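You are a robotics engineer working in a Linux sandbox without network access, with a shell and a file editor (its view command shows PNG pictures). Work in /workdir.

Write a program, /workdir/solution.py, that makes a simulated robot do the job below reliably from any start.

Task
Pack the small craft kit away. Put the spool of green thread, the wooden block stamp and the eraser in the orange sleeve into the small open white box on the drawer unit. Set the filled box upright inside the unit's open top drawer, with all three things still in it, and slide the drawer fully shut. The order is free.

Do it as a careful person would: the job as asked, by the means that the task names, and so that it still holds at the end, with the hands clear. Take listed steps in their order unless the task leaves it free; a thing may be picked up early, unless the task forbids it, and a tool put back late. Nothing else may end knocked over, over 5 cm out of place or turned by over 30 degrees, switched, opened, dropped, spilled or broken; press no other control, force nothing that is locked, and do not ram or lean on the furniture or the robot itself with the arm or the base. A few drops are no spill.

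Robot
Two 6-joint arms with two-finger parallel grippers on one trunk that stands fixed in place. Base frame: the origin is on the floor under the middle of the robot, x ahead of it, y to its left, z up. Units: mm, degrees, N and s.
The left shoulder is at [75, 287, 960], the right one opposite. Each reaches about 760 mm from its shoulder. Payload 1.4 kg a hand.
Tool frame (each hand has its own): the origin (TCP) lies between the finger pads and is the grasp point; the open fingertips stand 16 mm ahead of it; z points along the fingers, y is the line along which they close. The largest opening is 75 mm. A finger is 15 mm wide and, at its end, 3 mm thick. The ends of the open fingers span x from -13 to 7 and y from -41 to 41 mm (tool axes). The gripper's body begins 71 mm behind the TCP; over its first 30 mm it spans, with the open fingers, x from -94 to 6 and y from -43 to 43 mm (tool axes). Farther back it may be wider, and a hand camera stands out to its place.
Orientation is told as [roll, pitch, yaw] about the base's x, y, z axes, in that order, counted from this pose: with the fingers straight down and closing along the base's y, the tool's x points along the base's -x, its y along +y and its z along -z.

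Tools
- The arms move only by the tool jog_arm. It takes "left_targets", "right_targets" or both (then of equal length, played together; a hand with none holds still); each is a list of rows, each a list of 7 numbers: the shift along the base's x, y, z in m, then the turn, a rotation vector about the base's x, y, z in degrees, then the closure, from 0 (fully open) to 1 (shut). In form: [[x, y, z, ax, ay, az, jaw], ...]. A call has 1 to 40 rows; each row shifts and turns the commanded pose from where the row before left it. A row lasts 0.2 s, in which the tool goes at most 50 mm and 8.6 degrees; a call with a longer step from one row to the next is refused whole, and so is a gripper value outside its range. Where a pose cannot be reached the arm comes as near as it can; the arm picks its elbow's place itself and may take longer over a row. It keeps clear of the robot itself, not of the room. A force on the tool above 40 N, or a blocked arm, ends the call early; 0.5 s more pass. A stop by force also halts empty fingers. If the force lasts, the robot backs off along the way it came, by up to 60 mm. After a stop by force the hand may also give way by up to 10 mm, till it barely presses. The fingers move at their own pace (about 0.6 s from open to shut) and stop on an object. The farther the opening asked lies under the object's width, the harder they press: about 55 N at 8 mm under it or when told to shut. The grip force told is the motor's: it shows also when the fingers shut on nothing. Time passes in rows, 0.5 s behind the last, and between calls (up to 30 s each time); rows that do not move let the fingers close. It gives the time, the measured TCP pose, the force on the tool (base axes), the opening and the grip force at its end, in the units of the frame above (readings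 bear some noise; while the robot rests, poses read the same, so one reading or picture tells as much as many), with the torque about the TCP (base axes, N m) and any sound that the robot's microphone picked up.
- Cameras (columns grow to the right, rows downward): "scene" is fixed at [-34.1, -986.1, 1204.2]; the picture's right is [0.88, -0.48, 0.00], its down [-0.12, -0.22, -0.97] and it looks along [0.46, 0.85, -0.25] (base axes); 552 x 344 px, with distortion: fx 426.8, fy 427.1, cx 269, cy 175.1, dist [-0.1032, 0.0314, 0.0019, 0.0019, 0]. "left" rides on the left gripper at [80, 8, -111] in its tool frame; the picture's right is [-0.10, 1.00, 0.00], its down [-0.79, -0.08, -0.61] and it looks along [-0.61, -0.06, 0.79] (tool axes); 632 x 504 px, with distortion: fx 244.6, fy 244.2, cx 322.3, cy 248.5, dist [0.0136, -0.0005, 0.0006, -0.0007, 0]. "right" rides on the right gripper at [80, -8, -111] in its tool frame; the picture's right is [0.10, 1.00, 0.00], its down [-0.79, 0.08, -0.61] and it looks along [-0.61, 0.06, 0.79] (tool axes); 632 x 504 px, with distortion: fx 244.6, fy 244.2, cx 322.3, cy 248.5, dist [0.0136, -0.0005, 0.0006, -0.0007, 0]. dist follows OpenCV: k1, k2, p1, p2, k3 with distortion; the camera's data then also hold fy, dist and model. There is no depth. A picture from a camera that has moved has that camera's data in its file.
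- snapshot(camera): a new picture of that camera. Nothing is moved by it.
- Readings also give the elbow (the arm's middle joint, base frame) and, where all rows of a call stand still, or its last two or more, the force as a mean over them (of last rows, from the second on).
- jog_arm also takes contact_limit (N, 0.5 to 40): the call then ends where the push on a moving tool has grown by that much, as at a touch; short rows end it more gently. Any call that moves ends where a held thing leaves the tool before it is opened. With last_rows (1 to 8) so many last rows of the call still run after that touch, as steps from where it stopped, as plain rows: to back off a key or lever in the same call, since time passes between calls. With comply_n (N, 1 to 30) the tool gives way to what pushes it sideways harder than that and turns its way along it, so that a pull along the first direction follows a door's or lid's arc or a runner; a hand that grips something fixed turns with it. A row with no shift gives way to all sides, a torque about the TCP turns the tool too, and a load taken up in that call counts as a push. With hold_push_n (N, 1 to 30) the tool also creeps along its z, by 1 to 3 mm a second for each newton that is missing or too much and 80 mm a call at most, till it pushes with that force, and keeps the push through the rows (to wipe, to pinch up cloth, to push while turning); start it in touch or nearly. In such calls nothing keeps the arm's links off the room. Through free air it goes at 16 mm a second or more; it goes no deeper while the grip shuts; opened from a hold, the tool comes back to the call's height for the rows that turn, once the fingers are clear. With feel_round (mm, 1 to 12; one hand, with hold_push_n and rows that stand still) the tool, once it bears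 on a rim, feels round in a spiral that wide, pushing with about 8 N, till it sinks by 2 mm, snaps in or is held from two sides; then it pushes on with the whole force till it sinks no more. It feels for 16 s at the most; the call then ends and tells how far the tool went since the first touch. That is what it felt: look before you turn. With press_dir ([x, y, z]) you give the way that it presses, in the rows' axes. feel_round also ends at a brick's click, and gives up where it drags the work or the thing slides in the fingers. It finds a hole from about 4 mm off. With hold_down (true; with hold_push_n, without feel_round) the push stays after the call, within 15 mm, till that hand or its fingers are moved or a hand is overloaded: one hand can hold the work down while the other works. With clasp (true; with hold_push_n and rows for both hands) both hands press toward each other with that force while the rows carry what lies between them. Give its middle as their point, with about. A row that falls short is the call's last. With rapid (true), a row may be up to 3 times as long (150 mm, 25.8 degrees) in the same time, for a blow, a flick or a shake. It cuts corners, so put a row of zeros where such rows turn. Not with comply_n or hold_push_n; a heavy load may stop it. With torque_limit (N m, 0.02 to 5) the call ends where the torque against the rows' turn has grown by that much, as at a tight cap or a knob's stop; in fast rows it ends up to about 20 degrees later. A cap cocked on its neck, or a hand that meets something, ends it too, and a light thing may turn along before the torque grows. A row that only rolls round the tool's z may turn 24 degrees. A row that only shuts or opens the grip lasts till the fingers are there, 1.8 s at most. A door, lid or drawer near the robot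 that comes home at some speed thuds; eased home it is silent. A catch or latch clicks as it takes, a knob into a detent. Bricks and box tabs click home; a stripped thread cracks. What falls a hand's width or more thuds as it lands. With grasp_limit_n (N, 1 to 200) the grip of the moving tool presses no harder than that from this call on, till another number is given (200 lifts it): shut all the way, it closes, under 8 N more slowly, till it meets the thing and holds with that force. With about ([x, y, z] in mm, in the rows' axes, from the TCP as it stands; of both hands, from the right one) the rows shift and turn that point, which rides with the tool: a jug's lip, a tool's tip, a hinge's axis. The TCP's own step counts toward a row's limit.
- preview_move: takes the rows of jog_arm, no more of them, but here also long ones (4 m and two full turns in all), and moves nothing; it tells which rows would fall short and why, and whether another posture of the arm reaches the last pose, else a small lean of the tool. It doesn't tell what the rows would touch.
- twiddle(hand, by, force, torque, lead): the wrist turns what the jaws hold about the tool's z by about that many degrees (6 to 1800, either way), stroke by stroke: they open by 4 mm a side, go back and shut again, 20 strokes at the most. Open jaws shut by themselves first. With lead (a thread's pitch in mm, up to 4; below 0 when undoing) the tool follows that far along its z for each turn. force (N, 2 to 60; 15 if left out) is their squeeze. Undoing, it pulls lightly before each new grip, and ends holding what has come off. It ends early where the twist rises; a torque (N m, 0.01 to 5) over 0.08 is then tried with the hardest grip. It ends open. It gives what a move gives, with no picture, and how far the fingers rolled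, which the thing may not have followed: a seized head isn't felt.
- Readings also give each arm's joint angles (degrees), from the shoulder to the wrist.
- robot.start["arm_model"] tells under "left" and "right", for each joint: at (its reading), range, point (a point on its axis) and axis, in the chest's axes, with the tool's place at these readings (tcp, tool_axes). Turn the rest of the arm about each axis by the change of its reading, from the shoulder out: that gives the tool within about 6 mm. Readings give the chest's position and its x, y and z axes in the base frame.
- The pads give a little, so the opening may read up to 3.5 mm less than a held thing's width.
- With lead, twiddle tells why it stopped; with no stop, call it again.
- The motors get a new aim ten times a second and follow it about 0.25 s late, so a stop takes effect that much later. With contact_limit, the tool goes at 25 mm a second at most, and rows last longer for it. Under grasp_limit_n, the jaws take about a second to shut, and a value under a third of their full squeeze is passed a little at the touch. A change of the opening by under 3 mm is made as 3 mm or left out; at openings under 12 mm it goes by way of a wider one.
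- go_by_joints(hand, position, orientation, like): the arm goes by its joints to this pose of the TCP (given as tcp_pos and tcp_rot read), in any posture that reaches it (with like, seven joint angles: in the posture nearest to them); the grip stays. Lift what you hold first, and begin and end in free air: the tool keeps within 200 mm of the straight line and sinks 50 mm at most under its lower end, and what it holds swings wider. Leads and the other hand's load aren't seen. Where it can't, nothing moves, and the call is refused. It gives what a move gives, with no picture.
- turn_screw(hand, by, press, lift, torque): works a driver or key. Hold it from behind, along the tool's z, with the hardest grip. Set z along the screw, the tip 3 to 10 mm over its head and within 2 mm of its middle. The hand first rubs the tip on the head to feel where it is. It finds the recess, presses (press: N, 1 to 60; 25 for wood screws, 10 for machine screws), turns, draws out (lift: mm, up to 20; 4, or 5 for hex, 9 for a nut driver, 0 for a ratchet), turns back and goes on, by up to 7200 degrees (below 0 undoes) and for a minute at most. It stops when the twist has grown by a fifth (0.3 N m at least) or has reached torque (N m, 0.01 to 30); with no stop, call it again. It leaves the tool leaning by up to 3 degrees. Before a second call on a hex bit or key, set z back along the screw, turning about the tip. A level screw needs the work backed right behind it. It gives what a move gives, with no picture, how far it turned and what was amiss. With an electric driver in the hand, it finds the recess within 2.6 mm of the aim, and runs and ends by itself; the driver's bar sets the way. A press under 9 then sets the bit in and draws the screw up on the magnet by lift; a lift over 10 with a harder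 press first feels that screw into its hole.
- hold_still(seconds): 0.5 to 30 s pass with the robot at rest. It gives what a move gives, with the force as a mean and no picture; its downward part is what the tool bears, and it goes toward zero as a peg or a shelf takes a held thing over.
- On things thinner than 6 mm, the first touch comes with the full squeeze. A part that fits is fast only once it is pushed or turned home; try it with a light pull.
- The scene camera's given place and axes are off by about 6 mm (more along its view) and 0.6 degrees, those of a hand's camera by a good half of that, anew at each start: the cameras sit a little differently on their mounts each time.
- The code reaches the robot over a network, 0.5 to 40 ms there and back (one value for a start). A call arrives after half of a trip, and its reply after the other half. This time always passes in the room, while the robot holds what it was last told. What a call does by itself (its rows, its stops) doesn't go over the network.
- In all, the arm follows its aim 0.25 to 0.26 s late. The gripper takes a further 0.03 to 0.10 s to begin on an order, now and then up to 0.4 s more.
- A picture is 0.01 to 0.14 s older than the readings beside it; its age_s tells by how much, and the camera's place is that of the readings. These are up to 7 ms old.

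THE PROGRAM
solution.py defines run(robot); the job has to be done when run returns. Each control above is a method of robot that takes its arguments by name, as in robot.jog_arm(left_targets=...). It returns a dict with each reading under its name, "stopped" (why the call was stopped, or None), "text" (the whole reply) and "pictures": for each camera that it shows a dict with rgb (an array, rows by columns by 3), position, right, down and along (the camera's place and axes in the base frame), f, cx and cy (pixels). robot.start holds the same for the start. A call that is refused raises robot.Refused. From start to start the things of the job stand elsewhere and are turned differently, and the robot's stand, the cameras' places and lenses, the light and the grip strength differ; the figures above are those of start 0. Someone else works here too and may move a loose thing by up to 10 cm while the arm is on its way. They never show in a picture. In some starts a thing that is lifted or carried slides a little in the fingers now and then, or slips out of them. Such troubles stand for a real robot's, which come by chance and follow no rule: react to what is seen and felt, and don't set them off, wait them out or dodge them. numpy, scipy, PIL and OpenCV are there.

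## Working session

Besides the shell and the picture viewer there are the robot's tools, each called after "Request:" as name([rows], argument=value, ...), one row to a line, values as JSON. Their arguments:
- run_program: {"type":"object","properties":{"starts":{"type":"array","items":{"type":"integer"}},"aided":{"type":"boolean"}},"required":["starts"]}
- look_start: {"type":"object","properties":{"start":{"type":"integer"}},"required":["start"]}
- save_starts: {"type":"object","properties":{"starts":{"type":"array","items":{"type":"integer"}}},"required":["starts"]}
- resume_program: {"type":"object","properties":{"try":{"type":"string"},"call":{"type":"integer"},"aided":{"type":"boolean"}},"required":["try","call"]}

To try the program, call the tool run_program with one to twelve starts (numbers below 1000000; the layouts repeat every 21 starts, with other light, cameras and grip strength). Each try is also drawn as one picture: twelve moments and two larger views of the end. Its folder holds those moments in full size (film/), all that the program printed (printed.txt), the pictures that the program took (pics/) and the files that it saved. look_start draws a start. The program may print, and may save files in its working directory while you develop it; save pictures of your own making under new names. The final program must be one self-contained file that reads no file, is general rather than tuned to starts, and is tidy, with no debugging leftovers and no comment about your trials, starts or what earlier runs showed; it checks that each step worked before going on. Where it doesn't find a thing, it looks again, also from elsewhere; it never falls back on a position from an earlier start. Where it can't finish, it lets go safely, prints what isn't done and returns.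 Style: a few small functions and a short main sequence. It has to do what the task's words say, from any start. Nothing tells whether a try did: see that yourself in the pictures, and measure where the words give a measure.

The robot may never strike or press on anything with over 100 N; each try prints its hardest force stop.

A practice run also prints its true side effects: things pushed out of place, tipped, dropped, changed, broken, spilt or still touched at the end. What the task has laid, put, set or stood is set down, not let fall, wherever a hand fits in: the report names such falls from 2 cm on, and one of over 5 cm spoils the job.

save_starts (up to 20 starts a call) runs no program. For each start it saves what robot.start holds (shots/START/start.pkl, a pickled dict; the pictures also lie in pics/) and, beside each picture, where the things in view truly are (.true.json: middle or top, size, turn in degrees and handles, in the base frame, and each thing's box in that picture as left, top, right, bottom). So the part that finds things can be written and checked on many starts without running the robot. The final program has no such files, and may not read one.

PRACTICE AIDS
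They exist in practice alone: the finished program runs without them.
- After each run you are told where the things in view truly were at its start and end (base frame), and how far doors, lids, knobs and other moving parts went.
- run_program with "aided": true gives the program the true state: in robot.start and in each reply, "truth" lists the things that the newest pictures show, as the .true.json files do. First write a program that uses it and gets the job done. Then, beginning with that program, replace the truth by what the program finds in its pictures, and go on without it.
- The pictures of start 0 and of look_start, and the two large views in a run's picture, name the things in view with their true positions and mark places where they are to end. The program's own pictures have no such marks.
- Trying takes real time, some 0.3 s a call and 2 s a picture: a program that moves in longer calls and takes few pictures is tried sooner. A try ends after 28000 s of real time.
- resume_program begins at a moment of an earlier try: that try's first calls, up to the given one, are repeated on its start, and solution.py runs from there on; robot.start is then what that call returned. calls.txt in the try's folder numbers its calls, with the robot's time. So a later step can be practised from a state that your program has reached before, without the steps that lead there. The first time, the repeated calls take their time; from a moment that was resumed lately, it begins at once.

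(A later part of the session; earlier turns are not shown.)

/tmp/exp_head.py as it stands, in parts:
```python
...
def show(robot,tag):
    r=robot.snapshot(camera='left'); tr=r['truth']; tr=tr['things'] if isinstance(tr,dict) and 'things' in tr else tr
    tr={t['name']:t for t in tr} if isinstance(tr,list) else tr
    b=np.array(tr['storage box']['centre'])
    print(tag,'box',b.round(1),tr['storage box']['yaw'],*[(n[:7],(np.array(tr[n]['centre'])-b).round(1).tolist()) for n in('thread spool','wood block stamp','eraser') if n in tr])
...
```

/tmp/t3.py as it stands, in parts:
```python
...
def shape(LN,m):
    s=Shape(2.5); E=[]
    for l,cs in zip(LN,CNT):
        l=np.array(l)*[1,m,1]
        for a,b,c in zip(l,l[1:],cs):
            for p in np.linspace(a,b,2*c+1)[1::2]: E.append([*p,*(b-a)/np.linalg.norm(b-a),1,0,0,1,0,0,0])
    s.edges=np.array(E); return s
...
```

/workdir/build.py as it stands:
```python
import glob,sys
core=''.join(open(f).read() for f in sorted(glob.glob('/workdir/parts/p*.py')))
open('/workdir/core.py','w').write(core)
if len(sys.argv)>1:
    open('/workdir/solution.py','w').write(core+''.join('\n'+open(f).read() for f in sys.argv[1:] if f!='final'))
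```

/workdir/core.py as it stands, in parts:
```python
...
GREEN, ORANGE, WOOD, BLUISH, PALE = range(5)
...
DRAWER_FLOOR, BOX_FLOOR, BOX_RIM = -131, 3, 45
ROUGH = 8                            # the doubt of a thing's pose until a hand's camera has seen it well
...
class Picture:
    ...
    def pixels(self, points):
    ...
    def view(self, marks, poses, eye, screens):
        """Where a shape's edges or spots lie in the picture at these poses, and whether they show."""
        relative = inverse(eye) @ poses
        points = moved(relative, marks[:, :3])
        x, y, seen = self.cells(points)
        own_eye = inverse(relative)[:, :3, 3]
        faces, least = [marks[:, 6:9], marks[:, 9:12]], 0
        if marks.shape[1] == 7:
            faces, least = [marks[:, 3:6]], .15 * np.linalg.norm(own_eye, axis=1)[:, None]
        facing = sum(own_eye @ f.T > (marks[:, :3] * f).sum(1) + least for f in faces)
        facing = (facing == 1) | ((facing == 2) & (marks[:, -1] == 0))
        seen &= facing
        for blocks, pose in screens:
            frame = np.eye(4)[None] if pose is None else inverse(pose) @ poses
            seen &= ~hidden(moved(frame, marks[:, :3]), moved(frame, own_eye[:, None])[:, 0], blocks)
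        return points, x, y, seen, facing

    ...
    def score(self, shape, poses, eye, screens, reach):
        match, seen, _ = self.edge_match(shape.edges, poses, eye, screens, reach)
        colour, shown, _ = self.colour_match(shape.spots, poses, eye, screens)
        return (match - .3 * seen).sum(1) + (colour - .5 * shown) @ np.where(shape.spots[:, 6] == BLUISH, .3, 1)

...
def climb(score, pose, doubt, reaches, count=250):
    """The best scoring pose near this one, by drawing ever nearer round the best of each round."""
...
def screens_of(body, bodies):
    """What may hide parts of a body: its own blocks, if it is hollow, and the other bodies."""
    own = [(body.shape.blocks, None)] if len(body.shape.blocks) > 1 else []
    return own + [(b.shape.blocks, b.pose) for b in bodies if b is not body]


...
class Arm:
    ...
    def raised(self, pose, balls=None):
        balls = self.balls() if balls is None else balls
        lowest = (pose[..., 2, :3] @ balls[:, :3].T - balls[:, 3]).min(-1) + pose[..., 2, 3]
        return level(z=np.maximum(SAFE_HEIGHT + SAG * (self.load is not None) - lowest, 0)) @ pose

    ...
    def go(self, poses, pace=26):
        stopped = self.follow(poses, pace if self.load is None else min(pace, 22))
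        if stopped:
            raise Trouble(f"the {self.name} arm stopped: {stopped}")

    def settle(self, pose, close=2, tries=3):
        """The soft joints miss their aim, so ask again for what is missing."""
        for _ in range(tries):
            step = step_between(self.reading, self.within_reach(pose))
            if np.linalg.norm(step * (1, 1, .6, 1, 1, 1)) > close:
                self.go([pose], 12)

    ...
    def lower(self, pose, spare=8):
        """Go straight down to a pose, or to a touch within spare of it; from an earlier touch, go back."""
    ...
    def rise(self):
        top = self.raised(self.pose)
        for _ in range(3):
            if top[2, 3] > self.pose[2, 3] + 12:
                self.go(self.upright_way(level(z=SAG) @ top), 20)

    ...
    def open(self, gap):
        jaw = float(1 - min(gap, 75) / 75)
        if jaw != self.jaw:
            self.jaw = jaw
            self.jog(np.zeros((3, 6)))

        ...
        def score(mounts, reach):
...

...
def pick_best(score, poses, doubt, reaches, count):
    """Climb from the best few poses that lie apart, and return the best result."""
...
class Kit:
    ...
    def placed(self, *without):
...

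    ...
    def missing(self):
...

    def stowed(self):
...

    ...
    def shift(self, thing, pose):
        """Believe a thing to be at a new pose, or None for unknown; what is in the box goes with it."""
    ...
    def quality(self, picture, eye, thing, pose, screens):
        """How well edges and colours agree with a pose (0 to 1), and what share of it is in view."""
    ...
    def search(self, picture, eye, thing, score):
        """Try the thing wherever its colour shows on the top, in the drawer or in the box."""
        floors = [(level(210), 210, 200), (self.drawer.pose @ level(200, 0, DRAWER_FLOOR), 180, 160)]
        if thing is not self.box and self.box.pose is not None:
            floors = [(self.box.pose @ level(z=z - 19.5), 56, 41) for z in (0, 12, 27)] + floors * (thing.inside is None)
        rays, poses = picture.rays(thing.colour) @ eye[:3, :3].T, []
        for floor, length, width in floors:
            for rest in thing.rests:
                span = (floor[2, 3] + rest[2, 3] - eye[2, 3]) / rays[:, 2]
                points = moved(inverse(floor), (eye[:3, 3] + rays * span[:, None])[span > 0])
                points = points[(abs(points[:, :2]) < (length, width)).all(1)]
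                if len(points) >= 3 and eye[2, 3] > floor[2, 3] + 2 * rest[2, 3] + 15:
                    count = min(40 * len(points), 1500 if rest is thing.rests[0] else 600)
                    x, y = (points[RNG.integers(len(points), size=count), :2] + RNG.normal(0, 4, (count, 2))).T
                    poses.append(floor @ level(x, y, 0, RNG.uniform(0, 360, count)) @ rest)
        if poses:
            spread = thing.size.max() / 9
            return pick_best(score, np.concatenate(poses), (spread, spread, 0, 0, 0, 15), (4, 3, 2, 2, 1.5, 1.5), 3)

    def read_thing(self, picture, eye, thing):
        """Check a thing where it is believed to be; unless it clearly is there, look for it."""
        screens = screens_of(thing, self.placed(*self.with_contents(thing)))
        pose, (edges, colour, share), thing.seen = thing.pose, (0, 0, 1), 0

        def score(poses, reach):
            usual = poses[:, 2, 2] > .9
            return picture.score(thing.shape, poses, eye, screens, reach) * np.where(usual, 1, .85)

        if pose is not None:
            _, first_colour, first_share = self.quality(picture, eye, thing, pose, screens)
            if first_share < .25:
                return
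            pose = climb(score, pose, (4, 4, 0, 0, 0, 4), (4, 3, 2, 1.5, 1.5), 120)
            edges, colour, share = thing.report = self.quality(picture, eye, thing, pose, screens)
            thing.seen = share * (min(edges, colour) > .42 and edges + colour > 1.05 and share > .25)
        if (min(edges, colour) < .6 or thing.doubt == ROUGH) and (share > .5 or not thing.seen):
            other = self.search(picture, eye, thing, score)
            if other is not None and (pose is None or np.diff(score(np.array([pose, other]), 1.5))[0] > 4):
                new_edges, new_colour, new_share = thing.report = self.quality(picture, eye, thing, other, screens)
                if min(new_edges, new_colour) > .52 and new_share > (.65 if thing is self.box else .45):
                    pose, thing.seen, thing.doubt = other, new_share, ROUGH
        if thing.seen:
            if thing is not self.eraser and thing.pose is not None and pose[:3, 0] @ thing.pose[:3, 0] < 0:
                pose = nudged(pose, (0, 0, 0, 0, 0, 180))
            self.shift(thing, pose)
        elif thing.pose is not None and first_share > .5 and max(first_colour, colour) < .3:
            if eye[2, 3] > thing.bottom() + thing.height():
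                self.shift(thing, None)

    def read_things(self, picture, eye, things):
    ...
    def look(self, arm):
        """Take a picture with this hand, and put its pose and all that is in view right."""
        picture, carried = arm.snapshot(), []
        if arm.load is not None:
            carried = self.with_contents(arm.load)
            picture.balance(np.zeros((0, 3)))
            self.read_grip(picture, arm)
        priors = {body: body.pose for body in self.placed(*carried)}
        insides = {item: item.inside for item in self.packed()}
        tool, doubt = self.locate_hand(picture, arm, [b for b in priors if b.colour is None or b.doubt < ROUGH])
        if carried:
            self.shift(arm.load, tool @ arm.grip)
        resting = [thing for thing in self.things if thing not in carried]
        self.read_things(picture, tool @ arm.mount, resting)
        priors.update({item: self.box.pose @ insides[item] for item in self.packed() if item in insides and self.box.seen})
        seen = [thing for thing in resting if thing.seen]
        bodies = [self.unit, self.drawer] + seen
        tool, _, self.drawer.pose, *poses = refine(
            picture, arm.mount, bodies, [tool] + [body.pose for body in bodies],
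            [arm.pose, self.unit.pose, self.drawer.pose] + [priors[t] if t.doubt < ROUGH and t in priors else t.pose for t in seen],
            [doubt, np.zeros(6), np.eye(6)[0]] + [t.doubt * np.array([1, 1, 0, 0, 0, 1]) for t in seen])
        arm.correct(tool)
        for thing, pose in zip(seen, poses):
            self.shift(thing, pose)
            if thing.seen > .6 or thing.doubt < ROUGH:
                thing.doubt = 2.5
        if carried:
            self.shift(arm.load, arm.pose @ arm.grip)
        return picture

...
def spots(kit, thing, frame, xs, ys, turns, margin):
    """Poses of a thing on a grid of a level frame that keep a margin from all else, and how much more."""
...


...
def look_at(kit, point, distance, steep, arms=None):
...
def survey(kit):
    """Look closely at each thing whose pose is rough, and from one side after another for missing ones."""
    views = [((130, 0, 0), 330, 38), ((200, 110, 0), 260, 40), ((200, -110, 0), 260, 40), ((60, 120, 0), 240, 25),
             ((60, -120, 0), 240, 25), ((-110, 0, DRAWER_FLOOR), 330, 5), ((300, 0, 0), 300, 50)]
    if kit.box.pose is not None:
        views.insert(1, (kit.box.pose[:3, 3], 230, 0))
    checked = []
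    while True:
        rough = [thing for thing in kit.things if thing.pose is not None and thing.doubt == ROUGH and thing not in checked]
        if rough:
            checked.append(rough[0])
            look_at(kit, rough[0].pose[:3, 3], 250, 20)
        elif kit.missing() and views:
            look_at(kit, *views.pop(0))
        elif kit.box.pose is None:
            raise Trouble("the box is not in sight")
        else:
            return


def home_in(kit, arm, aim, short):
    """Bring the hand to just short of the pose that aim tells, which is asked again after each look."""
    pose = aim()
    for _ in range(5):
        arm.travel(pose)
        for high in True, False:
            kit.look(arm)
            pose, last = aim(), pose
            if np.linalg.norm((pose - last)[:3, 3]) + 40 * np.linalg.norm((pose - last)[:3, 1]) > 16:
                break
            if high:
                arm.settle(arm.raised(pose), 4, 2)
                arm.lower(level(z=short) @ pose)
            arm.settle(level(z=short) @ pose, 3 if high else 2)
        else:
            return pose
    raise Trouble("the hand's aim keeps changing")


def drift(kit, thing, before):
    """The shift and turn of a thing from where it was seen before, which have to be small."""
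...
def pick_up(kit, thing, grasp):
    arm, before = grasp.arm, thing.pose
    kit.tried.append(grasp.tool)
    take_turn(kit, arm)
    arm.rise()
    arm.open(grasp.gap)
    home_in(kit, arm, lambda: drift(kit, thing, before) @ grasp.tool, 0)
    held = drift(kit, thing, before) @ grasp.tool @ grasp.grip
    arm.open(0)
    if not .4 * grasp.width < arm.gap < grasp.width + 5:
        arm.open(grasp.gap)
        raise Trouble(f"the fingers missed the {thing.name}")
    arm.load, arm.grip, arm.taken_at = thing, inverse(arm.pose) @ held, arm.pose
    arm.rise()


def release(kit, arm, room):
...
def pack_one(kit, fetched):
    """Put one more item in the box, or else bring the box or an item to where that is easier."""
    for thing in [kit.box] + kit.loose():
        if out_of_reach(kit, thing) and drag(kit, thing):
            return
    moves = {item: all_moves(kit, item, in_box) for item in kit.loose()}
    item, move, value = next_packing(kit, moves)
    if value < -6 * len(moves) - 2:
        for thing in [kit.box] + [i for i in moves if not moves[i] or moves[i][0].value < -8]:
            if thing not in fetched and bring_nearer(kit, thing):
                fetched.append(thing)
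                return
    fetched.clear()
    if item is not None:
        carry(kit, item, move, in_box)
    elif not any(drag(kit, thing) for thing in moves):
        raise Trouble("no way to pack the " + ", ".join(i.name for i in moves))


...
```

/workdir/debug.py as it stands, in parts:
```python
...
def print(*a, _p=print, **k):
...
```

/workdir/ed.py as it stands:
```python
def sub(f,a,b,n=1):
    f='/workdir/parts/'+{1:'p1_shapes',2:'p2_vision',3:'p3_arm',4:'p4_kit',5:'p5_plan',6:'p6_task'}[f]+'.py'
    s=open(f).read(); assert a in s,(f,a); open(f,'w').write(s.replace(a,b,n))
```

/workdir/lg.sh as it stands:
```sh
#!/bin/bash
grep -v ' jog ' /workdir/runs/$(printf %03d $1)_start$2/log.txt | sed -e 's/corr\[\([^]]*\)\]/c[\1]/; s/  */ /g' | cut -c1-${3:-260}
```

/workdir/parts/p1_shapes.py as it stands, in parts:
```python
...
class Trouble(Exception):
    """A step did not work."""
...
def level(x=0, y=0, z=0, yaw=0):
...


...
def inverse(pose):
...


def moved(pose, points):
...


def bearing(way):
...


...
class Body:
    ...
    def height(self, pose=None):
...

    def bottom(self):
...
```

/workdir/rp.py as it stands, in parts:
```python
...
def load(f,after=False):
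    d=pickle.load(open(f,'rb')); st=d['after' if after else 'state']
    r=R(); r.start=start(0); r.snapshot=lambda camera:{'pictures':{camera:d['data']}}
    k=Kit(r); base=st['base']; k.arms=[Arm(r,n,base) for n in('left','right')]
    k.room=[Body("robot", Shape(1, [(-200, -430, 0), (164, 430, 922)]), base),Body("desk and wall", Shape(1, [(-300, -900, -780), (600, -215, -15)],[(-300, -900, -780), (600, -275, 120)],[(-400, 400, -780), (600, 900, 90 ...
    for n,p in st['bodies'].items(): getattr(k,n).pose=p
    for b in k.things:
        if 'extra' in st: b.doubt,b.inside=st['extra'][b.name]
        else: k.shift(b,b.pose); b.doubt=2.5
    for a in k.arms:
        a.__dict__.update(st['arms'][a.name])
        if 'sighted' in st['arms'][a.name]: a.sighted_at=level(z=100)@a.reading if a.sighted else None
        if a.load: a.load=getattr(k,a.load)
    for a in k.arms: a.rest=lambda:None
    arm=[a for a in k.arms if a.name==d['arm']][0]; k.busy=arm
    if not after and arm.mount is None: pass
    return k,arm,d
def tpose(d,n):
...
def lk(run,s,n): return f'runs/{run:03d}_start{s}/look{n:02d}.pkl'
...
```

View /workdir/viz/a.png

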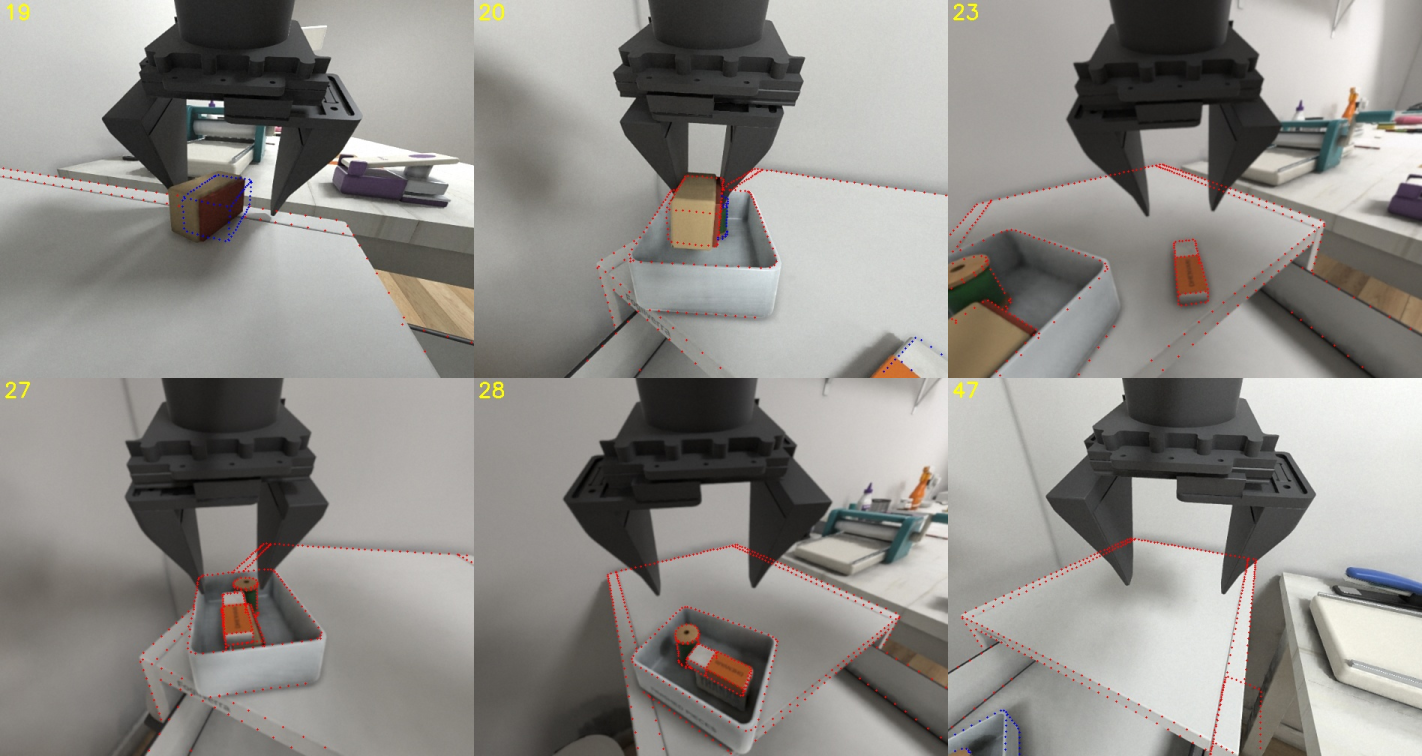

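```bash
cd /workdir && cat > /tmp/low.py <<'E'
import re,glob,sys,numpy as np
L=[]
for f in glob.glob('/workdir/runs/%03d_*/log.txt'%int(sys.argv[1])):
    ls=[l for l in open(f) if ' jog ' not in l]
    for i,l in enumerate(ls):
        m=re.search(r'lower to .* left \[([^]]*)\]',l)
        if m:
            v=np.array(m.group(1).split(),float); c=re.search(r'corr\[([^]]*)\]',ls[i+1])
            if c: L.append(np.r_[v[:3],np.array(c.group(1).split(),float)[:3]])
L=np.array(L); print(len(L))
for n,v in (('left',np.hypot(L[:,0],L[:,1])),('z',L[:,2]),('corr',np.hypot(L[:,3],L[:,4]))): print(n,np.percentile(v,[5,50,75,90,97,100]).round(1))
E
python /tmp/low.py 15; ./lg.sh 15 136 300 | grep -E 'LOOK (22|23|24|25|26) ' | sed -E 's/ c\[[^]]*\]//'; ./lg.sh 15 145 300 | grep -E 'LOOK (26|27|28) '| sed -E 's/ c\[[^]]*\]//';  ./lg.sh 15 143 300 | grep -E 'LOOK (41|47|75|88) '| sed -E 's/ c\[[^]]*\]//'; grep -A8 'LOOK 18 ' runs/015_start143/log.txt | cut -c1-150
```

```text
202
left [ 0.4  1.7  2.5  3.6  4.8 15.1]
z [-2.9 -0.4  0.9  2.5  5.5 11. ]
corr [0.2 1.3 2.  2.5 3.  4.7]
[ 169| 292] LOOK 22 l (-72,35,-79 t14 h-89) box+[9 8 6](-119,30,-94 y90)e(4,3,1 y-1) sta+(-118,55,-99 y88)e(3,2,1 y-3) era+(-116,48,-80 y56)e(2,3,0 y0) spo-(-117,-1,-93 y30)e(3,2,-1 y0) dr-241
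[ 178| 306] LOOK 23 l (-80,35,90 t15 h-89) box+[9 8 8](-127,31,-109 y89)e(0,4,0 y-1) sta+[7 9 7](-126,55,-114 y89)e(-0,2,-0 y-1) era+[9 9 10](-123,47,-95 y56)e(-0,2,-1 y0) spo+[8 7 10](-124,-2,-107 y30)e(0,2,-1 y0) dr-240
[ 185| 314] LOOK 24 l (-104,3,73 t1 h-49) box+[9 8 10](-126,29,-109 y91)e(2,3,0 y1) sta+[8 7 7](-125,54,-114 y90)e(1,1,-0 y0) era+[8 9 10](-122,46,-95 y57)e(1,1,-1 y1) spo-[8 1 10] dr-240
[ 191| 321] LOOK 25 l (19,62,181 t40 h-29) box-(-126,29,-109 y91)e(2,3,0 y1) sta-(-125,54,-114 y90)e(1,1,-0 y0) era-(-122,46,-95 y57)e(1,1,-1 y1) spo- dr-240
[ 196| 330] LOOK 26 l (-102,2,68 t1 h-48) box+[9 8 10](-126,29,-109 y91)e(2,2,0 y1) sta+[8 7 7](-125,54,-114 y90)e(1,1,-0 y-0) era+[9 9 10](-122,46,-95 y57)e(0,1,-1 y1) spo-[8 1 10] dr-240
[ 189| 307] LOOK 26 l (-67,-2,86 t39 h-46) box+[8 7 3](-112,-44,-109 y45)e(3,-5,0 y2) sta-(-99,-33,-114 y151)e(5,-6,-0 y3) era+[7 9 6](-98,-35,-95 y145)e(5,-8,-1 y-1) spo+[8 9 8](-132,-81,-106 y175)e(6,-6,-0 y0) dr-240
[ 196| 319] LOOK 27 l (-91,-68,84 t1 h-51) box+[9 8 10](-112,-44,-109 y43)e(3,-5,0 y0) sta+[7 8 9](-99,-33,-114 y150)e(5,-6,-0 y2) era+[8 9 10](-98,-34,-95 y146)e(5,-7,-1 y-0) spo-[8 2 10] dr-240
[ 203| 327] LOOK 28 l (14,58,168 t40 h-27) box-(-112,-44,-109 y43)e(3,-5,0 y0) sta-(-99,-33,-114 y150)e(5,-6,-0 y2) era-(-98,-34,-95 y146)e(5,-7,-1 y-0) spo- dr-240
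[ 332| 503] LOOK 41 r (-68,23,91 t40 h61) box+[8 7 4](-110,48,-108 y61)e(2,1,1 y0) sta-[6 3 10] era-[7 6 4] spo+[8 9 10](-91,71,-106 y167)e(0,1,-0 y0) dr-240
[ 367| 541] LOOK 47 r (37,-128,129 t25 h17) box-(-110,48,-108 y60)e(2,1,1 y-1) sta+[6 5 8](17,-196,13 y180 L180)e(146,-225,124 y-62) era-(-132,38,-95 y59)e(1,2,-6 y-0) spo-(-91,71,-106 y166)e(0,1,-0 y0) dr-240
[ 570| 801] LOOK 75 r (38,-129,126 t25 h18) box-(-110,46,-108 y60)e(3,2,1 y0) sta+[6 9 5](3,-215,16 y161 L90)e(133,-241,127 y-81) era-(-133,36,-95 y59)e(1,3,-6 y-0) spo-(-91,67,-107 y85)e(1,2,-1 y0) dr-240
[ 666| 898] LOOK 88 l (-112,5,86 t5 h-47) box+[8 7 10](-113,47,-108 y60)e(0,3,1 y0) sta-[5 3 8] era+[8 9 10](-133,33,-95 y58)e(1,-0,-6 y-1) spo-[7 2 10] dr-239
[  154| 238] LOOK 18 r (81,-178,82 t29 h-79) corr[-4.1  0.  11.5  1.5  0.8  1.6] box-(73,119,23 y31)e(2,3,1 y1) sta+[8 10 10](95,-171,14 y85)e(1,-2,0 
[  156| 239]   #100 jog r n2 d[10.1  0.3 -3.3] r4 -> [ 578.6 -202.3  869.3] F[ 2.6 -0.5 -0.5] gap 70.7 
[  157| 240]   #101 jog r n2 d[ -6.6  -5.9 -10.4] r3 -> [ 571.1 -206.1  855.5] F[ 5.1  1.4 -1.1] gap 70.7 
[  159| 242]   #102 jog r n6 d[  3.2   4.3 -60.3] r0 -> [ 559.4 -211.   804.4] F[1.6 1.  0.5] gap 70.7 
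[  160| 243]   #103 jog r n2 d[17.5  5.3 -5.3] r4 -> [ 569.5 -204.5  798.8] F[-7.  -2.6  0.5] gap 70.7 
[  160| 243]  lower to (94,-178,17 t30 h-81) left [ 5.4 -0.2 -1.3 -0.5 -1.4 -0.4]
[  161| 244]   #104 jog r n1 d[ 5.7  1.  -0.9] r2 -> [ 575.4 -203.6  798.9] F[-3.6 -2.4  0.7] gap 70.7 
[  162| 252] LOOK 19 r (93,-177,19 t30 h-80) corr[-1.5 -0.2  0.8 -0.  -0.2  0.3] box-(73,119,23 y31)e(2,3,1 y1) sta-[5 7 8](95,-171,14 y85)e(-5,-7,-2 
[  165| 254]   #107 jog r n3 d[0. 0. 0.] r0 -> [ 576.6 -204.1  798. ] F[6.2 2.6 2.2] gap 26.2 
```

```bash
cd /workdir && cp -r parts /tmp/parts_r15 && cat > /tmp/e1.py <<'E'
import sys; sys.path.insert(0,'/workdir')
from ed import sub
sub(2,"""[marks[:, 3:6]], .15 * np""","""[marks[:, 3:6]], .25 * np""")
sub(4,"""        if poses:
            spread = thing.size.max() / 9
            return pick_best(score, np.concatenate(poses), (spread, spread, 0, 0, 0, 15), (4, 3, 2, 2, 1.5, 1.5), 3)
""","""        if poses:
            spread = thing.size.max() / 9
            pose = pick_best(score, np.concatenate(poses), (spread, spread, 0, 0, 0, 15), (4, 3, 2, 2, 1.5, 1.5), 3)
            x, y, z = pose[:3, 3]
            if abs(y) < 190 and x < 410 and (x > 5 or z < 0):
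                return self.fit(thing, score, pose)

    def fit(self, thing, score, pose):
        \"\"\"The best pose near this one. The eraser's sleeve looks the same end for end, so both are tried.\"\"\"
        starts = [pose] + [pose @ level(-23, yaw=180)] * (thing is self.eraser and thing.doubt == ROUGH)
        poses = np.array([climb(score, start, (4, 4, 0, 0, 0, 4), (4, 3, 2, 1.5, 1.5), 120) for start in starts])
        return poses[score(poses, 1.5).argmax()]
""")
sub(4,"""            if first_share < .25:
                return
            pose = climb(score, pose, (4, 4, 0, 0, 0, 4), (4, 3, 2, 1.5, 1.5), 120)
""","""            if first_share < .25 or (thing.inside is not None and eye[2, 3] < self.box.bottom() + BOX_RIM + 25):
                return
            pose = self.fit(thing, score, pose)
""")
sub(4,"""            if eye[2, 3] > thing.bottom() + thing.height():
                self.shift(thing, None)
""","""            if eye[2, 3] > thing.bottom() + thing.height() and (thing.inside is None or edges < .45):
                self.shift(thing, None)
""")
sub(4,"""            if thing.seen > .6 or thing.doubt < ROUGH:""","""            if (thing.seen > .6 and thing in priors) or thing.doubt < ROUGH:""")
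sub(6,"""    checked = []
    while True:
        rough = [thing for thing in kit.things if thing.pose is not None and thing.doubt == ROUGH and thing not in checked]
        if rough:
            checked.append(rough[0])
            look_at(kit, rough[0].pose[:3, 3], 250, 20)
        elif kit.missing() and views:
            look_at(kit, *views.pop(0))
        elif kit.box.pose is None:
            raise Trouble("the box is not in sight")
        else:
            return
""","""    for _ in range(20):
        rough = next((thing for thing in kit.things if thing.pose is not None and thing.doubt == ROUGH), None)
        if rough is not None:
            if look_at(kit, rough.pose[:3, 3], 250, 20) and not rough.seen and rough.inside is None:
                kit.shift(rough, None)
            elif rough.doubt == ROUGH:
                rough.doubt = 4
        elif kit.missing() and views:
            look_at(kit, *views.pop(0))
    if kit.box.pose is None:
        raise Trouble("the box is not in sight")
""")
sub(6,"""            if high:
                arm.settle(arm.raised(pose), 4, 2)
                arm.lower(level(z=short) @ pose)
            arm.settle(level(z=short) @ pose, 3 if high else 2)
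""","""            if high:
                descend(arm, level(z=short) @ pose)
            else:
                arm.settle(level(z=short) @ pose)
""")
sub(6,"""def home_in(""","""def descend(arm, pose):
    \"\"\"Go down to a pose from above it, with a halt on the way to take out the soft arm's drift.\"\"\"
    top = arm.raised(pose)
    arm.settle(top, 4, 2)
    for stage in [level(z=25) @ pose] * int(top[2, 3] > pose[2, 3] + 35) + [pose]:
        arm.lower(stage)
        arm.settle(stage, 3)


def home_in(""")
sub(6,"""    arm.load, arm.grip, arm.taken_at = thing, inverse(arm.pose) @ held, arm.pose
    arm.rise()
""","""    arm.load, arm.grip, arm.taken_at = thing, inverse(arm.pose) @ held, arm.pose
    arm.go([level(z=30) @ arm.pose], 6)
    arm.rise()
""")
sub(6,"""        for thing in [kit.box] + [i for i in moves if not moves[i] or moves[i][0].value < -8]:""",
"""        awkward = [other for other in moves if not moves[other] or moves[other][0].value < -8]
        for thing in [kit.box] * (item is None or not kit.stowed()) + awkward:""")
E
python /tmp/e1.py && python build.py debug.py && sed -i 's/else: k.shift(b,b.pose); b.doubt=2.5/else: k.shift(b,b.pose); b.doubt=2.5/' rp.py && python rp.py 15 136 24 && python rp.py 15 145 27 && python rp.py 15 143 28 38 47 75 && python rp.py 15 122 1 && python rp.py 15 132 1 2
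```

```text
015_start136/look24 1.1s [-0.1 -2.2 -2.4 -0.   0.4 -0.1] box+[9 8 10]e(2,2,0 y0) sta+[8 6 7]e(1,1,-0 y-0) era+[8 9 10]e(1,1,-1 y1) spo+[8 9 10]e(0,1,-1 y0) dr-240
015_start145/look27 1.0s [-0.3  3.6  8.7  0.7 -0.8 -0.1] box+[9 8 10]e(3,-5,0 y0) sta+[7 8 9]e(4,-7,-0 y2) era+[8 9 10]e(5,-7,-1 y-0) spo+[8 9 10]e(5,-5,-0 y0) dr-240
015_start143/look28 1.7s [-0.3  1.4 -2.  -0.8 -0.2 -0.3] box+[8 7 7]e(-2,4,1 y1) sta+[7 8 8]e(-0,4,-1 y0 L90) era+[8 9 9]e(3,2,-6 y0) spo+[7 8 8]e(-1,2,-0 y0) dr-241
015_start143/look38 1.3s [ 1.3 -0.1  0.6  0.2 -0.1 -0.3] box+[8 7 8]e(2,-1,1 y1) sta+[6 8 5]e(18,48,9 y88) era-e(9,9,-6 y0) spo-e(2,-0,-0 y0) dr-240
015_start143/look47 1.5s [-2.3 -1.4  2.   1.1  0.2  0.5] box-e(2,1,1 y-1) sta-None era-e(1,2,-6 y-0) spo-e(0,1,-0 y0) dr-240
015_start143/look75 1.7s [-1.8 -1.1  1.4  1.1  0.1  0.4] box-e(3,2,1 y0) sta-None era-e(1,3,-6 y-0) spo-e(1,2,-1 y0) dr-240Traceback (most recent call last):
  File "/workdir/rp.py", line 41, in <module>
    ims=[replay(lk(int(sys.argv[1]),sys.argv[2],int(n)),True) for n in sys.argv[3:]]
         ~~~~~~^^^^^^^^^^^^^^^^^^^^^^^^^^^^^^^^^^^^^^^^^^^^^^
  File "/workdir/rp.py", line 36, in replay
    k,arm,d=load(f); before=arm.pose; t=time.time(); pic=k.look(arm)
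            ~~~~^^^
  File "/workdir/rp.py", line 4, in load
    d=pickle.load(open(f,'rb')); st=d['after' if after else 'state']
                  ~~~~^^^^^^^^
FileNotFoundError: [Errno 2] No such file or directory: 'runs/015_start122/look01.pkl'
```

```bash
cd /workdir && ls -d runs/01[3-8]* | tr '\n' ' '; for d in runs/01[45]_start122 runs/01[45]_start132; do [ -d $d ] && python rp.py $((10#${d:5:3})) ${d##*start} 1 2; done
```

```text
runs/013_start11 runs/013_start3 runs/014_start105 runs/014_start106 runs/014_start112 runs/014_start113 runs/014_start117 runs/014_start119 runs/014_start121 runs/014_start122 runs/015_start128 runs/015_start130 runs/015_start131 runs/015_start132 runs/015_start135 runs/015_start136 runs/015_start139 runs/015_start141 runs/015_start143 runs/015_start144 runs/015_start145 runs/015_start146 runs/016_start141 runs/017_start141 runs/018_start141 014_start122/look01 4.5s [-7.8  2.9 -5.6  0.1  1.7  0. ] box+[6 5 9]e(1,4,0 y-0) sta+[8 10 10]e(0,2,0 y1) era+[7 7 6]e(3,2,0 y2) spo+[7 8 10]e(1,0,0 y0) dr-240
014_start122/look02 1.0s [ 0.5  2.5 -1.4 -0.2 -0.1 -0.4] box+[8 7 4]e(0,3,0 y-1) sta-e(0,2,0 y1) era-e(-5,-19,0 y1) spo+[7 10 9]e(1,-0,0 y0) dr-240
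015_start132/look01 3.8s [ 2.5 -3.7 -0.5 -3.   0.7  2.3] box+[8 7 9]e(4,1,0 y-0) sta+[8 10 10]e(1,-1,0 y-1) era+[6 9 8]e(-20,1,0 y1) spo+[8 9 10]e(1,-1,0 y0) dr-240
015_start132/look02 1.1s [5.3 1.3 3.  0.5 0.5 0.8] box+[8 7 6]e(0,3,0 y-0) sta-e(1,-1,0 y-1) era+[6 8 10]e(2,9,0 y-12) spo-e(1,-1,0 y0) dr-240
```

```bash
cd /workdir && cat > /tmp/er.py <<'E'
import sys; sys.path.insert(0,'/workdir')
from rp import *
k,arm,d=load(lk(15,132,1)); pic=k.look(arm); eye=arm.pose@arm.mount
T=tpose(d,'eraser'); th=k.eraser; scr=screens_of(th,k.placed(th))
sc=lambda P,r: pic.score(th.shape,P,eye,scr,r)
for name,p in (('fit',th.pose),('flip',th.pose@level(-23,yaw=180)),('T',T),('T180',T@level(yaw=180))):
    p=climb(sc,p,(4,4,0,0,0,4),(4,3,2,1.5,1.5),120)
    print(name,p[:3,3],bearing(p[:3,0]),sc(p[None],1.5),k.quality(pic,eye,th,p,scr))
im=show(pic,eye,[th]); x,y=pic.pixels(moved(inverse(eye),T[None,:3,3])); x,y=int(x[0]),int(y[0])
raw=pic.data['rgb'][...,::-1]
cv2.imwrite('viz/a.png',cv2.resize(np.hstack([i[y-40:y+40,x-50:x+50] for i in (im,raw)]),None,fx=6,fy=6,interpolation=cv2.INTER_CUBIC)[::-1,::-1])
E
python /tmp/er.py
```

```text
fit [ 83.84 153.09   6.  ] -175.19993944126605 [36.71] (np.float64(0.5947941694803784), np.float32(0.92801696), np.float64(0.7634408602150538))
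flip [107.07 154.69   6.  ] 3.9506747140548613 [27.15] (np.float64(0.7293308596734119), np.float32(0.9230769), np.float64(0.4942528735632184))
T [105.95 154.21   6.  ] 3.028573998889023 [27.12] (np.float64(0.7340186243957799), np.float32(0.8754454), np.float64(0.4942528735632184))
T180 [102.02 153.47   6.  ] -175.80106062662867 [11.96] (np.float64(0.5534842087644425), np.float32(0.6), np.float64(0.5806451612903226))
```

View /workdir/viz/a.png

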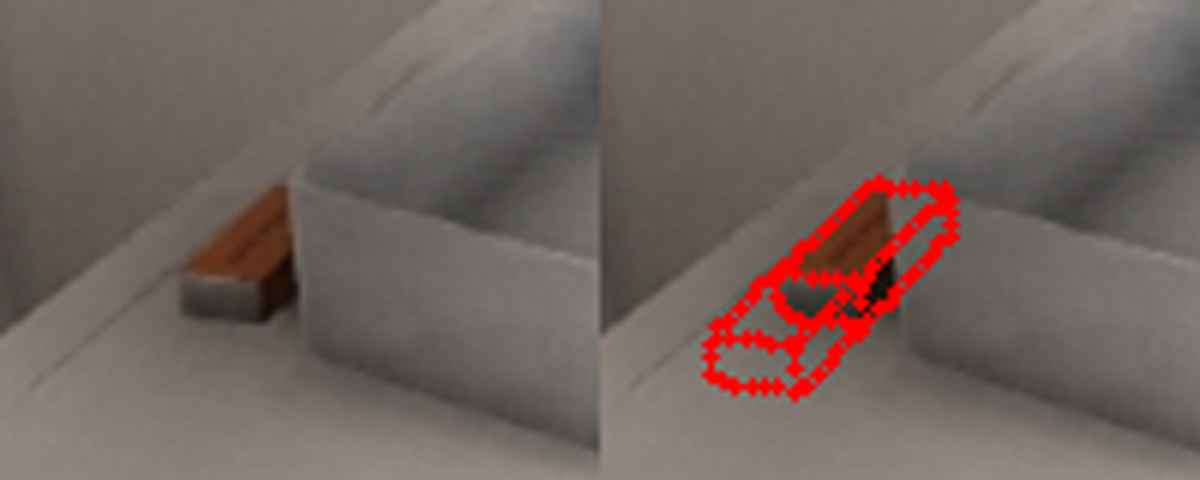

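```bash
cd /workdir && cat > /tmp/e1.py <<'E'
import sys; sys.path.insert(0,'/workdir')
from ed import sub
sub(2,"""        return (match - .3 * seen).sum(1) + (colour - .5 * shown) @ np.where(shape.spots[:, 6] == BLUISH, .3, 1)
""","""        kinds = shape.spots[:, 6].astype(int)
        return (match - .3 * seen).sum(1) + (colour - COMMON[kinds] * shown) @ TELLING[kinds]
""")
sub(2,"""     # light, warm, green
""","""     # light, warm, green
COMMON = np.array([.5, .5, .5, .5, 1])       # for each colour, the match that tells nothing
TELLING = np.array([1, 1, 1, .3, .6])        # and how much it counts against an edge
""")
E
python /tmp/e1.py && python build.py debug.py && python /tmp/er.py; cat /tmp/grip.py | head -40; ls /tmp/*.py
```

```text
fit [ 83.88 153.25   6.  ] -175.28795498699472 [28.] (np.float64(0.5926411837382138), np.float32(0.92801696), np.float64(0.7634408602150538))
flip [107.08 154.89   6.  ] 4.135173567822273 [26.35] (np.float64(0.7336626557390327), np.float32(0.9230769), np.float64(0.4942528735632184))
T [106.03 154.13   6.  ] 2.7070386467151923 [26.54] (np.float64(0.7530179127222962), np.float32(0.8754454), np.float64(0.4827586206896552))
T180 [103.77 153.93   6.  ] -176.37151145160678 [8.82] (np.float64(0.5757737947158666), np.float64(0.47577379471586667), np.float64(0.5806451612903226))
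import sys; sys.path.insert(0,'/workdir')
from rp import *
from multiprocessing import Pool
def f(p):
    k,arm,d=load(p)
    if arm.load is None: return None
    th=arm.load; old=d['after']['bodies'][th.name]; g0=arm.grip; t=time.time(); pic=arm.snapshot(); pic.balance(np.zeros((0,3))); k.read_grip(pic,arm)
    g1=d['after']['arms'][arm.name]['grip']; T=tpose(d,th.name); tool=old@inverse(g1)
    e=lambda g:(tool@g-T)[:3,3].round() if T is not None else None
    ch=step_between(g1,arm.grip)
    if np.linalg.norm(ch[3:])>7 or np.linalg.norm(ch[:3])>5: return f'{p[5:-4]} {th.name} change {ch.round()} old {e(g1)} new {e(arm.grip)} {np.round(th.report,1)} {time.time()-t:.1f}s'
    return ''
if __name__=='__main__':
    r=[x for x in Pool(4).map(f,sorted(glob.glob('runs/01[34]_*/look*.pkl'))) if x is not None]
    print(len(r)); print('\n'.join(x for x in r if x))
/tmp/col.py
/tmp/colp.py
/tmp/e1.py
/tmp/e2.py
/tmp/e3.py
/tmp/er.py
/tmp/exp_head.py
/tmp/grip.py
/tmp/grip2.py
/tmp/jd.py
/tmp/lay.py
/tmp/low.py
/tmp/op.py
/tmp/p2.py
/tmp/p3.py
/tmp/push.py
/tmp/st.py
/tmp/t.py
/tmp/t1.py
/tmp/t2.py
/tmp/t3.py
/tmp/t4.py
/tmp/t5.py
/tmp/t6.py
/tmp/z.py
```

```bash
cd /workdir && cat > /tmp/e1.py <<'E'
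import sys; sys.path.insert(0,'/workdir')
from ed import sub
sub(4,"""(thing is self.eraser and thing.doubt == ROUGH)""","""(thing is self.eraser and thing.inside is None)""")
sub(4,"""        return poses[score(poses, 1.5).argmax()]

""","""        return poses[(score(poses, 1.5) - 4 * np.arange(len(poses))).argmax()]

""")
E
python /tmp/e1.py && python build.py debug.py && cat > /tmp/reg.py <<'E'
import sys; sys.path.insert(0,'/workdir')
from rp import *
from multiprocessing import Pool
def f(p):
    k,arm,d=load(p); k.look(arm); out=[]
    for b in k.things:
        T=tpose(d,b.name); old=d['after']['bodies'][b.name]
        if T is None: continue
        e=lambda P: 99 if P is None else round(np.linalg.norm((P-T)[:2,3]))
        if abs(e(old)-e(b.pose))>5: out.append(f'{b.name[:3]} {e(old)}->{e(b.pose)}')
    return p[5:-4]+' '+', '.join(out) if out else ''
if __name__=='__main__':
    fs=sorted(sum((glob.glob(f'runs/{int(r):03d}_*/look*.pkl') for r in sys.argv[1:]),[]))
    fs=[x for x in fs if not ('start143' in x and int(x[-6:-4])>27 or len(x.split('look')[1])>6)]
    r=Pool(2).map(f,fs); print(len(r)); print('\n'.join(x for x in r if x))
E
time OMP_NUM_THREADS=1 OPENBLAS_NUM_THREADS=1 python /tmp/reg.py 15
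```

```text
397
015_start128/look11 sta 1->7
015_start128/look22 sta 2->8
015_start135/look17 sta 3->9
015_start136/look24 spo 99->1
015_start136/look26 spo 99->0
015_start136/look31 spo 99->0
015_start139/look24 era 99->4
015_start141/look23 era 35->7
015_start141/look24 era 99->1
015_start144/look10 era 8->2
015_start145/look27 spo 99->7
015_start145/look29 spo 99->2
real	4m3.242s
user	7m55.577s
sys	0m4.209s
```

```bash
cd /workdir && python rp.py 15 128 11 22; ./lg.sh 15 128 300 | grep -E 'LOOK (10|11|21|22) '| sed -E 's/ c\[[^]]*\]//'; python rp.py 15 135 17;  ./lg.sh 15 135 300 | grep -E 'LOOK (16|17) '| sed -E 's/ c\[[^]]*\]//'
```

```text
015_start128/look11 1.1s [ 0.6  1.7 -0.1  0.  -0.1 -0.1] box+[9 8 6]e(0,3,0 y-0) sta+[6 9 8]e(1,1,-1 y0) era+[8 8 6]e(0,2,-0 y1) spo+[7 9 10]e(1,1,-1 y0) dr-240
015_start128/look22 2.4s [-0.3 -1.6 -0.1 -0.3  0.7 -0.3] box+[9 8 5]e(-1,-1,0 y-1) sta+[7 9 8]e(1,8,11 y-0) era+[7 9 7]e(-1,0,-1 y0 L90) spo-e(10,-10,-1 y0) dr-241
[ 79| 138] LOOK 10 l (153,82,39 t24 h70) box+[6 5 6](144,60,22 y55)e(-0,1,0 y-0) sta+[7 9 6](155,86,30 y70)e(1,1,2 y-0) era-(195,180,6 y158)e(1,2,-0 y1) spo+[7 8 9](136,32,24 y174)e(1,0,-1 y0) dr-240
[ 87| 151] LOOK 11 l (151,79,85 t24 h70) box+[9 8 6](145,61,22 y55)e(0,3,0 y-0) sta+[7 9 8](155,82,16 y70)e(1,1,-1 y0) era+[8 8 6](195,179,6 y158)e(0,2,-0 y1) spo+[7 9 10](136,32,24 y174)e(1,1,-1 y0) dr-240
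[ 168| 291] LOOK 21 l (-80,-14,-79 t32 h-75) box+[9 8 7](-124,-30,-96 y104)e(2,4,-1 y-1) sta-(-115,-52,-103 y119)e(18,8,-1 y12) era+(-115,-55,-84 y159)e(42,19,21 y54) spo+(-141,-5,-93 y45)e(12,-5,-2 y0) dr-240
[ 175| 302] LOOK 22 l (-76,-16,88 t34 h-74) box+[9 8 5](-122,-35,-109 y104)e(0,0,0 y-1) sta+[8 10 6](-128,-59,-115 y109)e(1,1,-1 y2) era+[6 7 7](-157,-76,-110 y106)e(-4,1,6 y1) spo-(-138,-9,-107 y44)e(11,-9,-1 y0) dr-240
015_start135/look17 3.1s [-10.2   4.7  -6.8   2.    1.9  -1.3] box+[8 7 9]e(3,1,0 y-0) sta+[6 9 10]e(3,-1,-1 y-0) era+[7 10 10]e(3,2,-0 y0) spo+[8 9 10]e(3,-1,-1 y0) dr-240
[ 116| 217] LOOK 16 r (48,20,94 t25 h32) box+[8 7 7](75,36,22 y30)e(2,1,0 y0) sta+[7 9 7](53,24,16 y30)e(2,-1,-1 y-0) era+[8 9 9](90,153,6 y16)e(3,1,-0 y1) spo+[7 9 9](111,44,24 y150)e(2,-1,-1 y0) dr-240
[ 127| 233] LOOK 17 l (-31,106,206 t37 h-35) box+[8 7 9](76,36,22 y30)e(3,1,0 y-0) sta+[6 9 10](54,24,16 y29)e(3,-1,-1 y-1) era+[7 10 10](90,154,6 y15)e(3,2,-0 y0) spo+[8 9 10](112,44,24 y149)e(3,-1,-1 y0) dr-240
```

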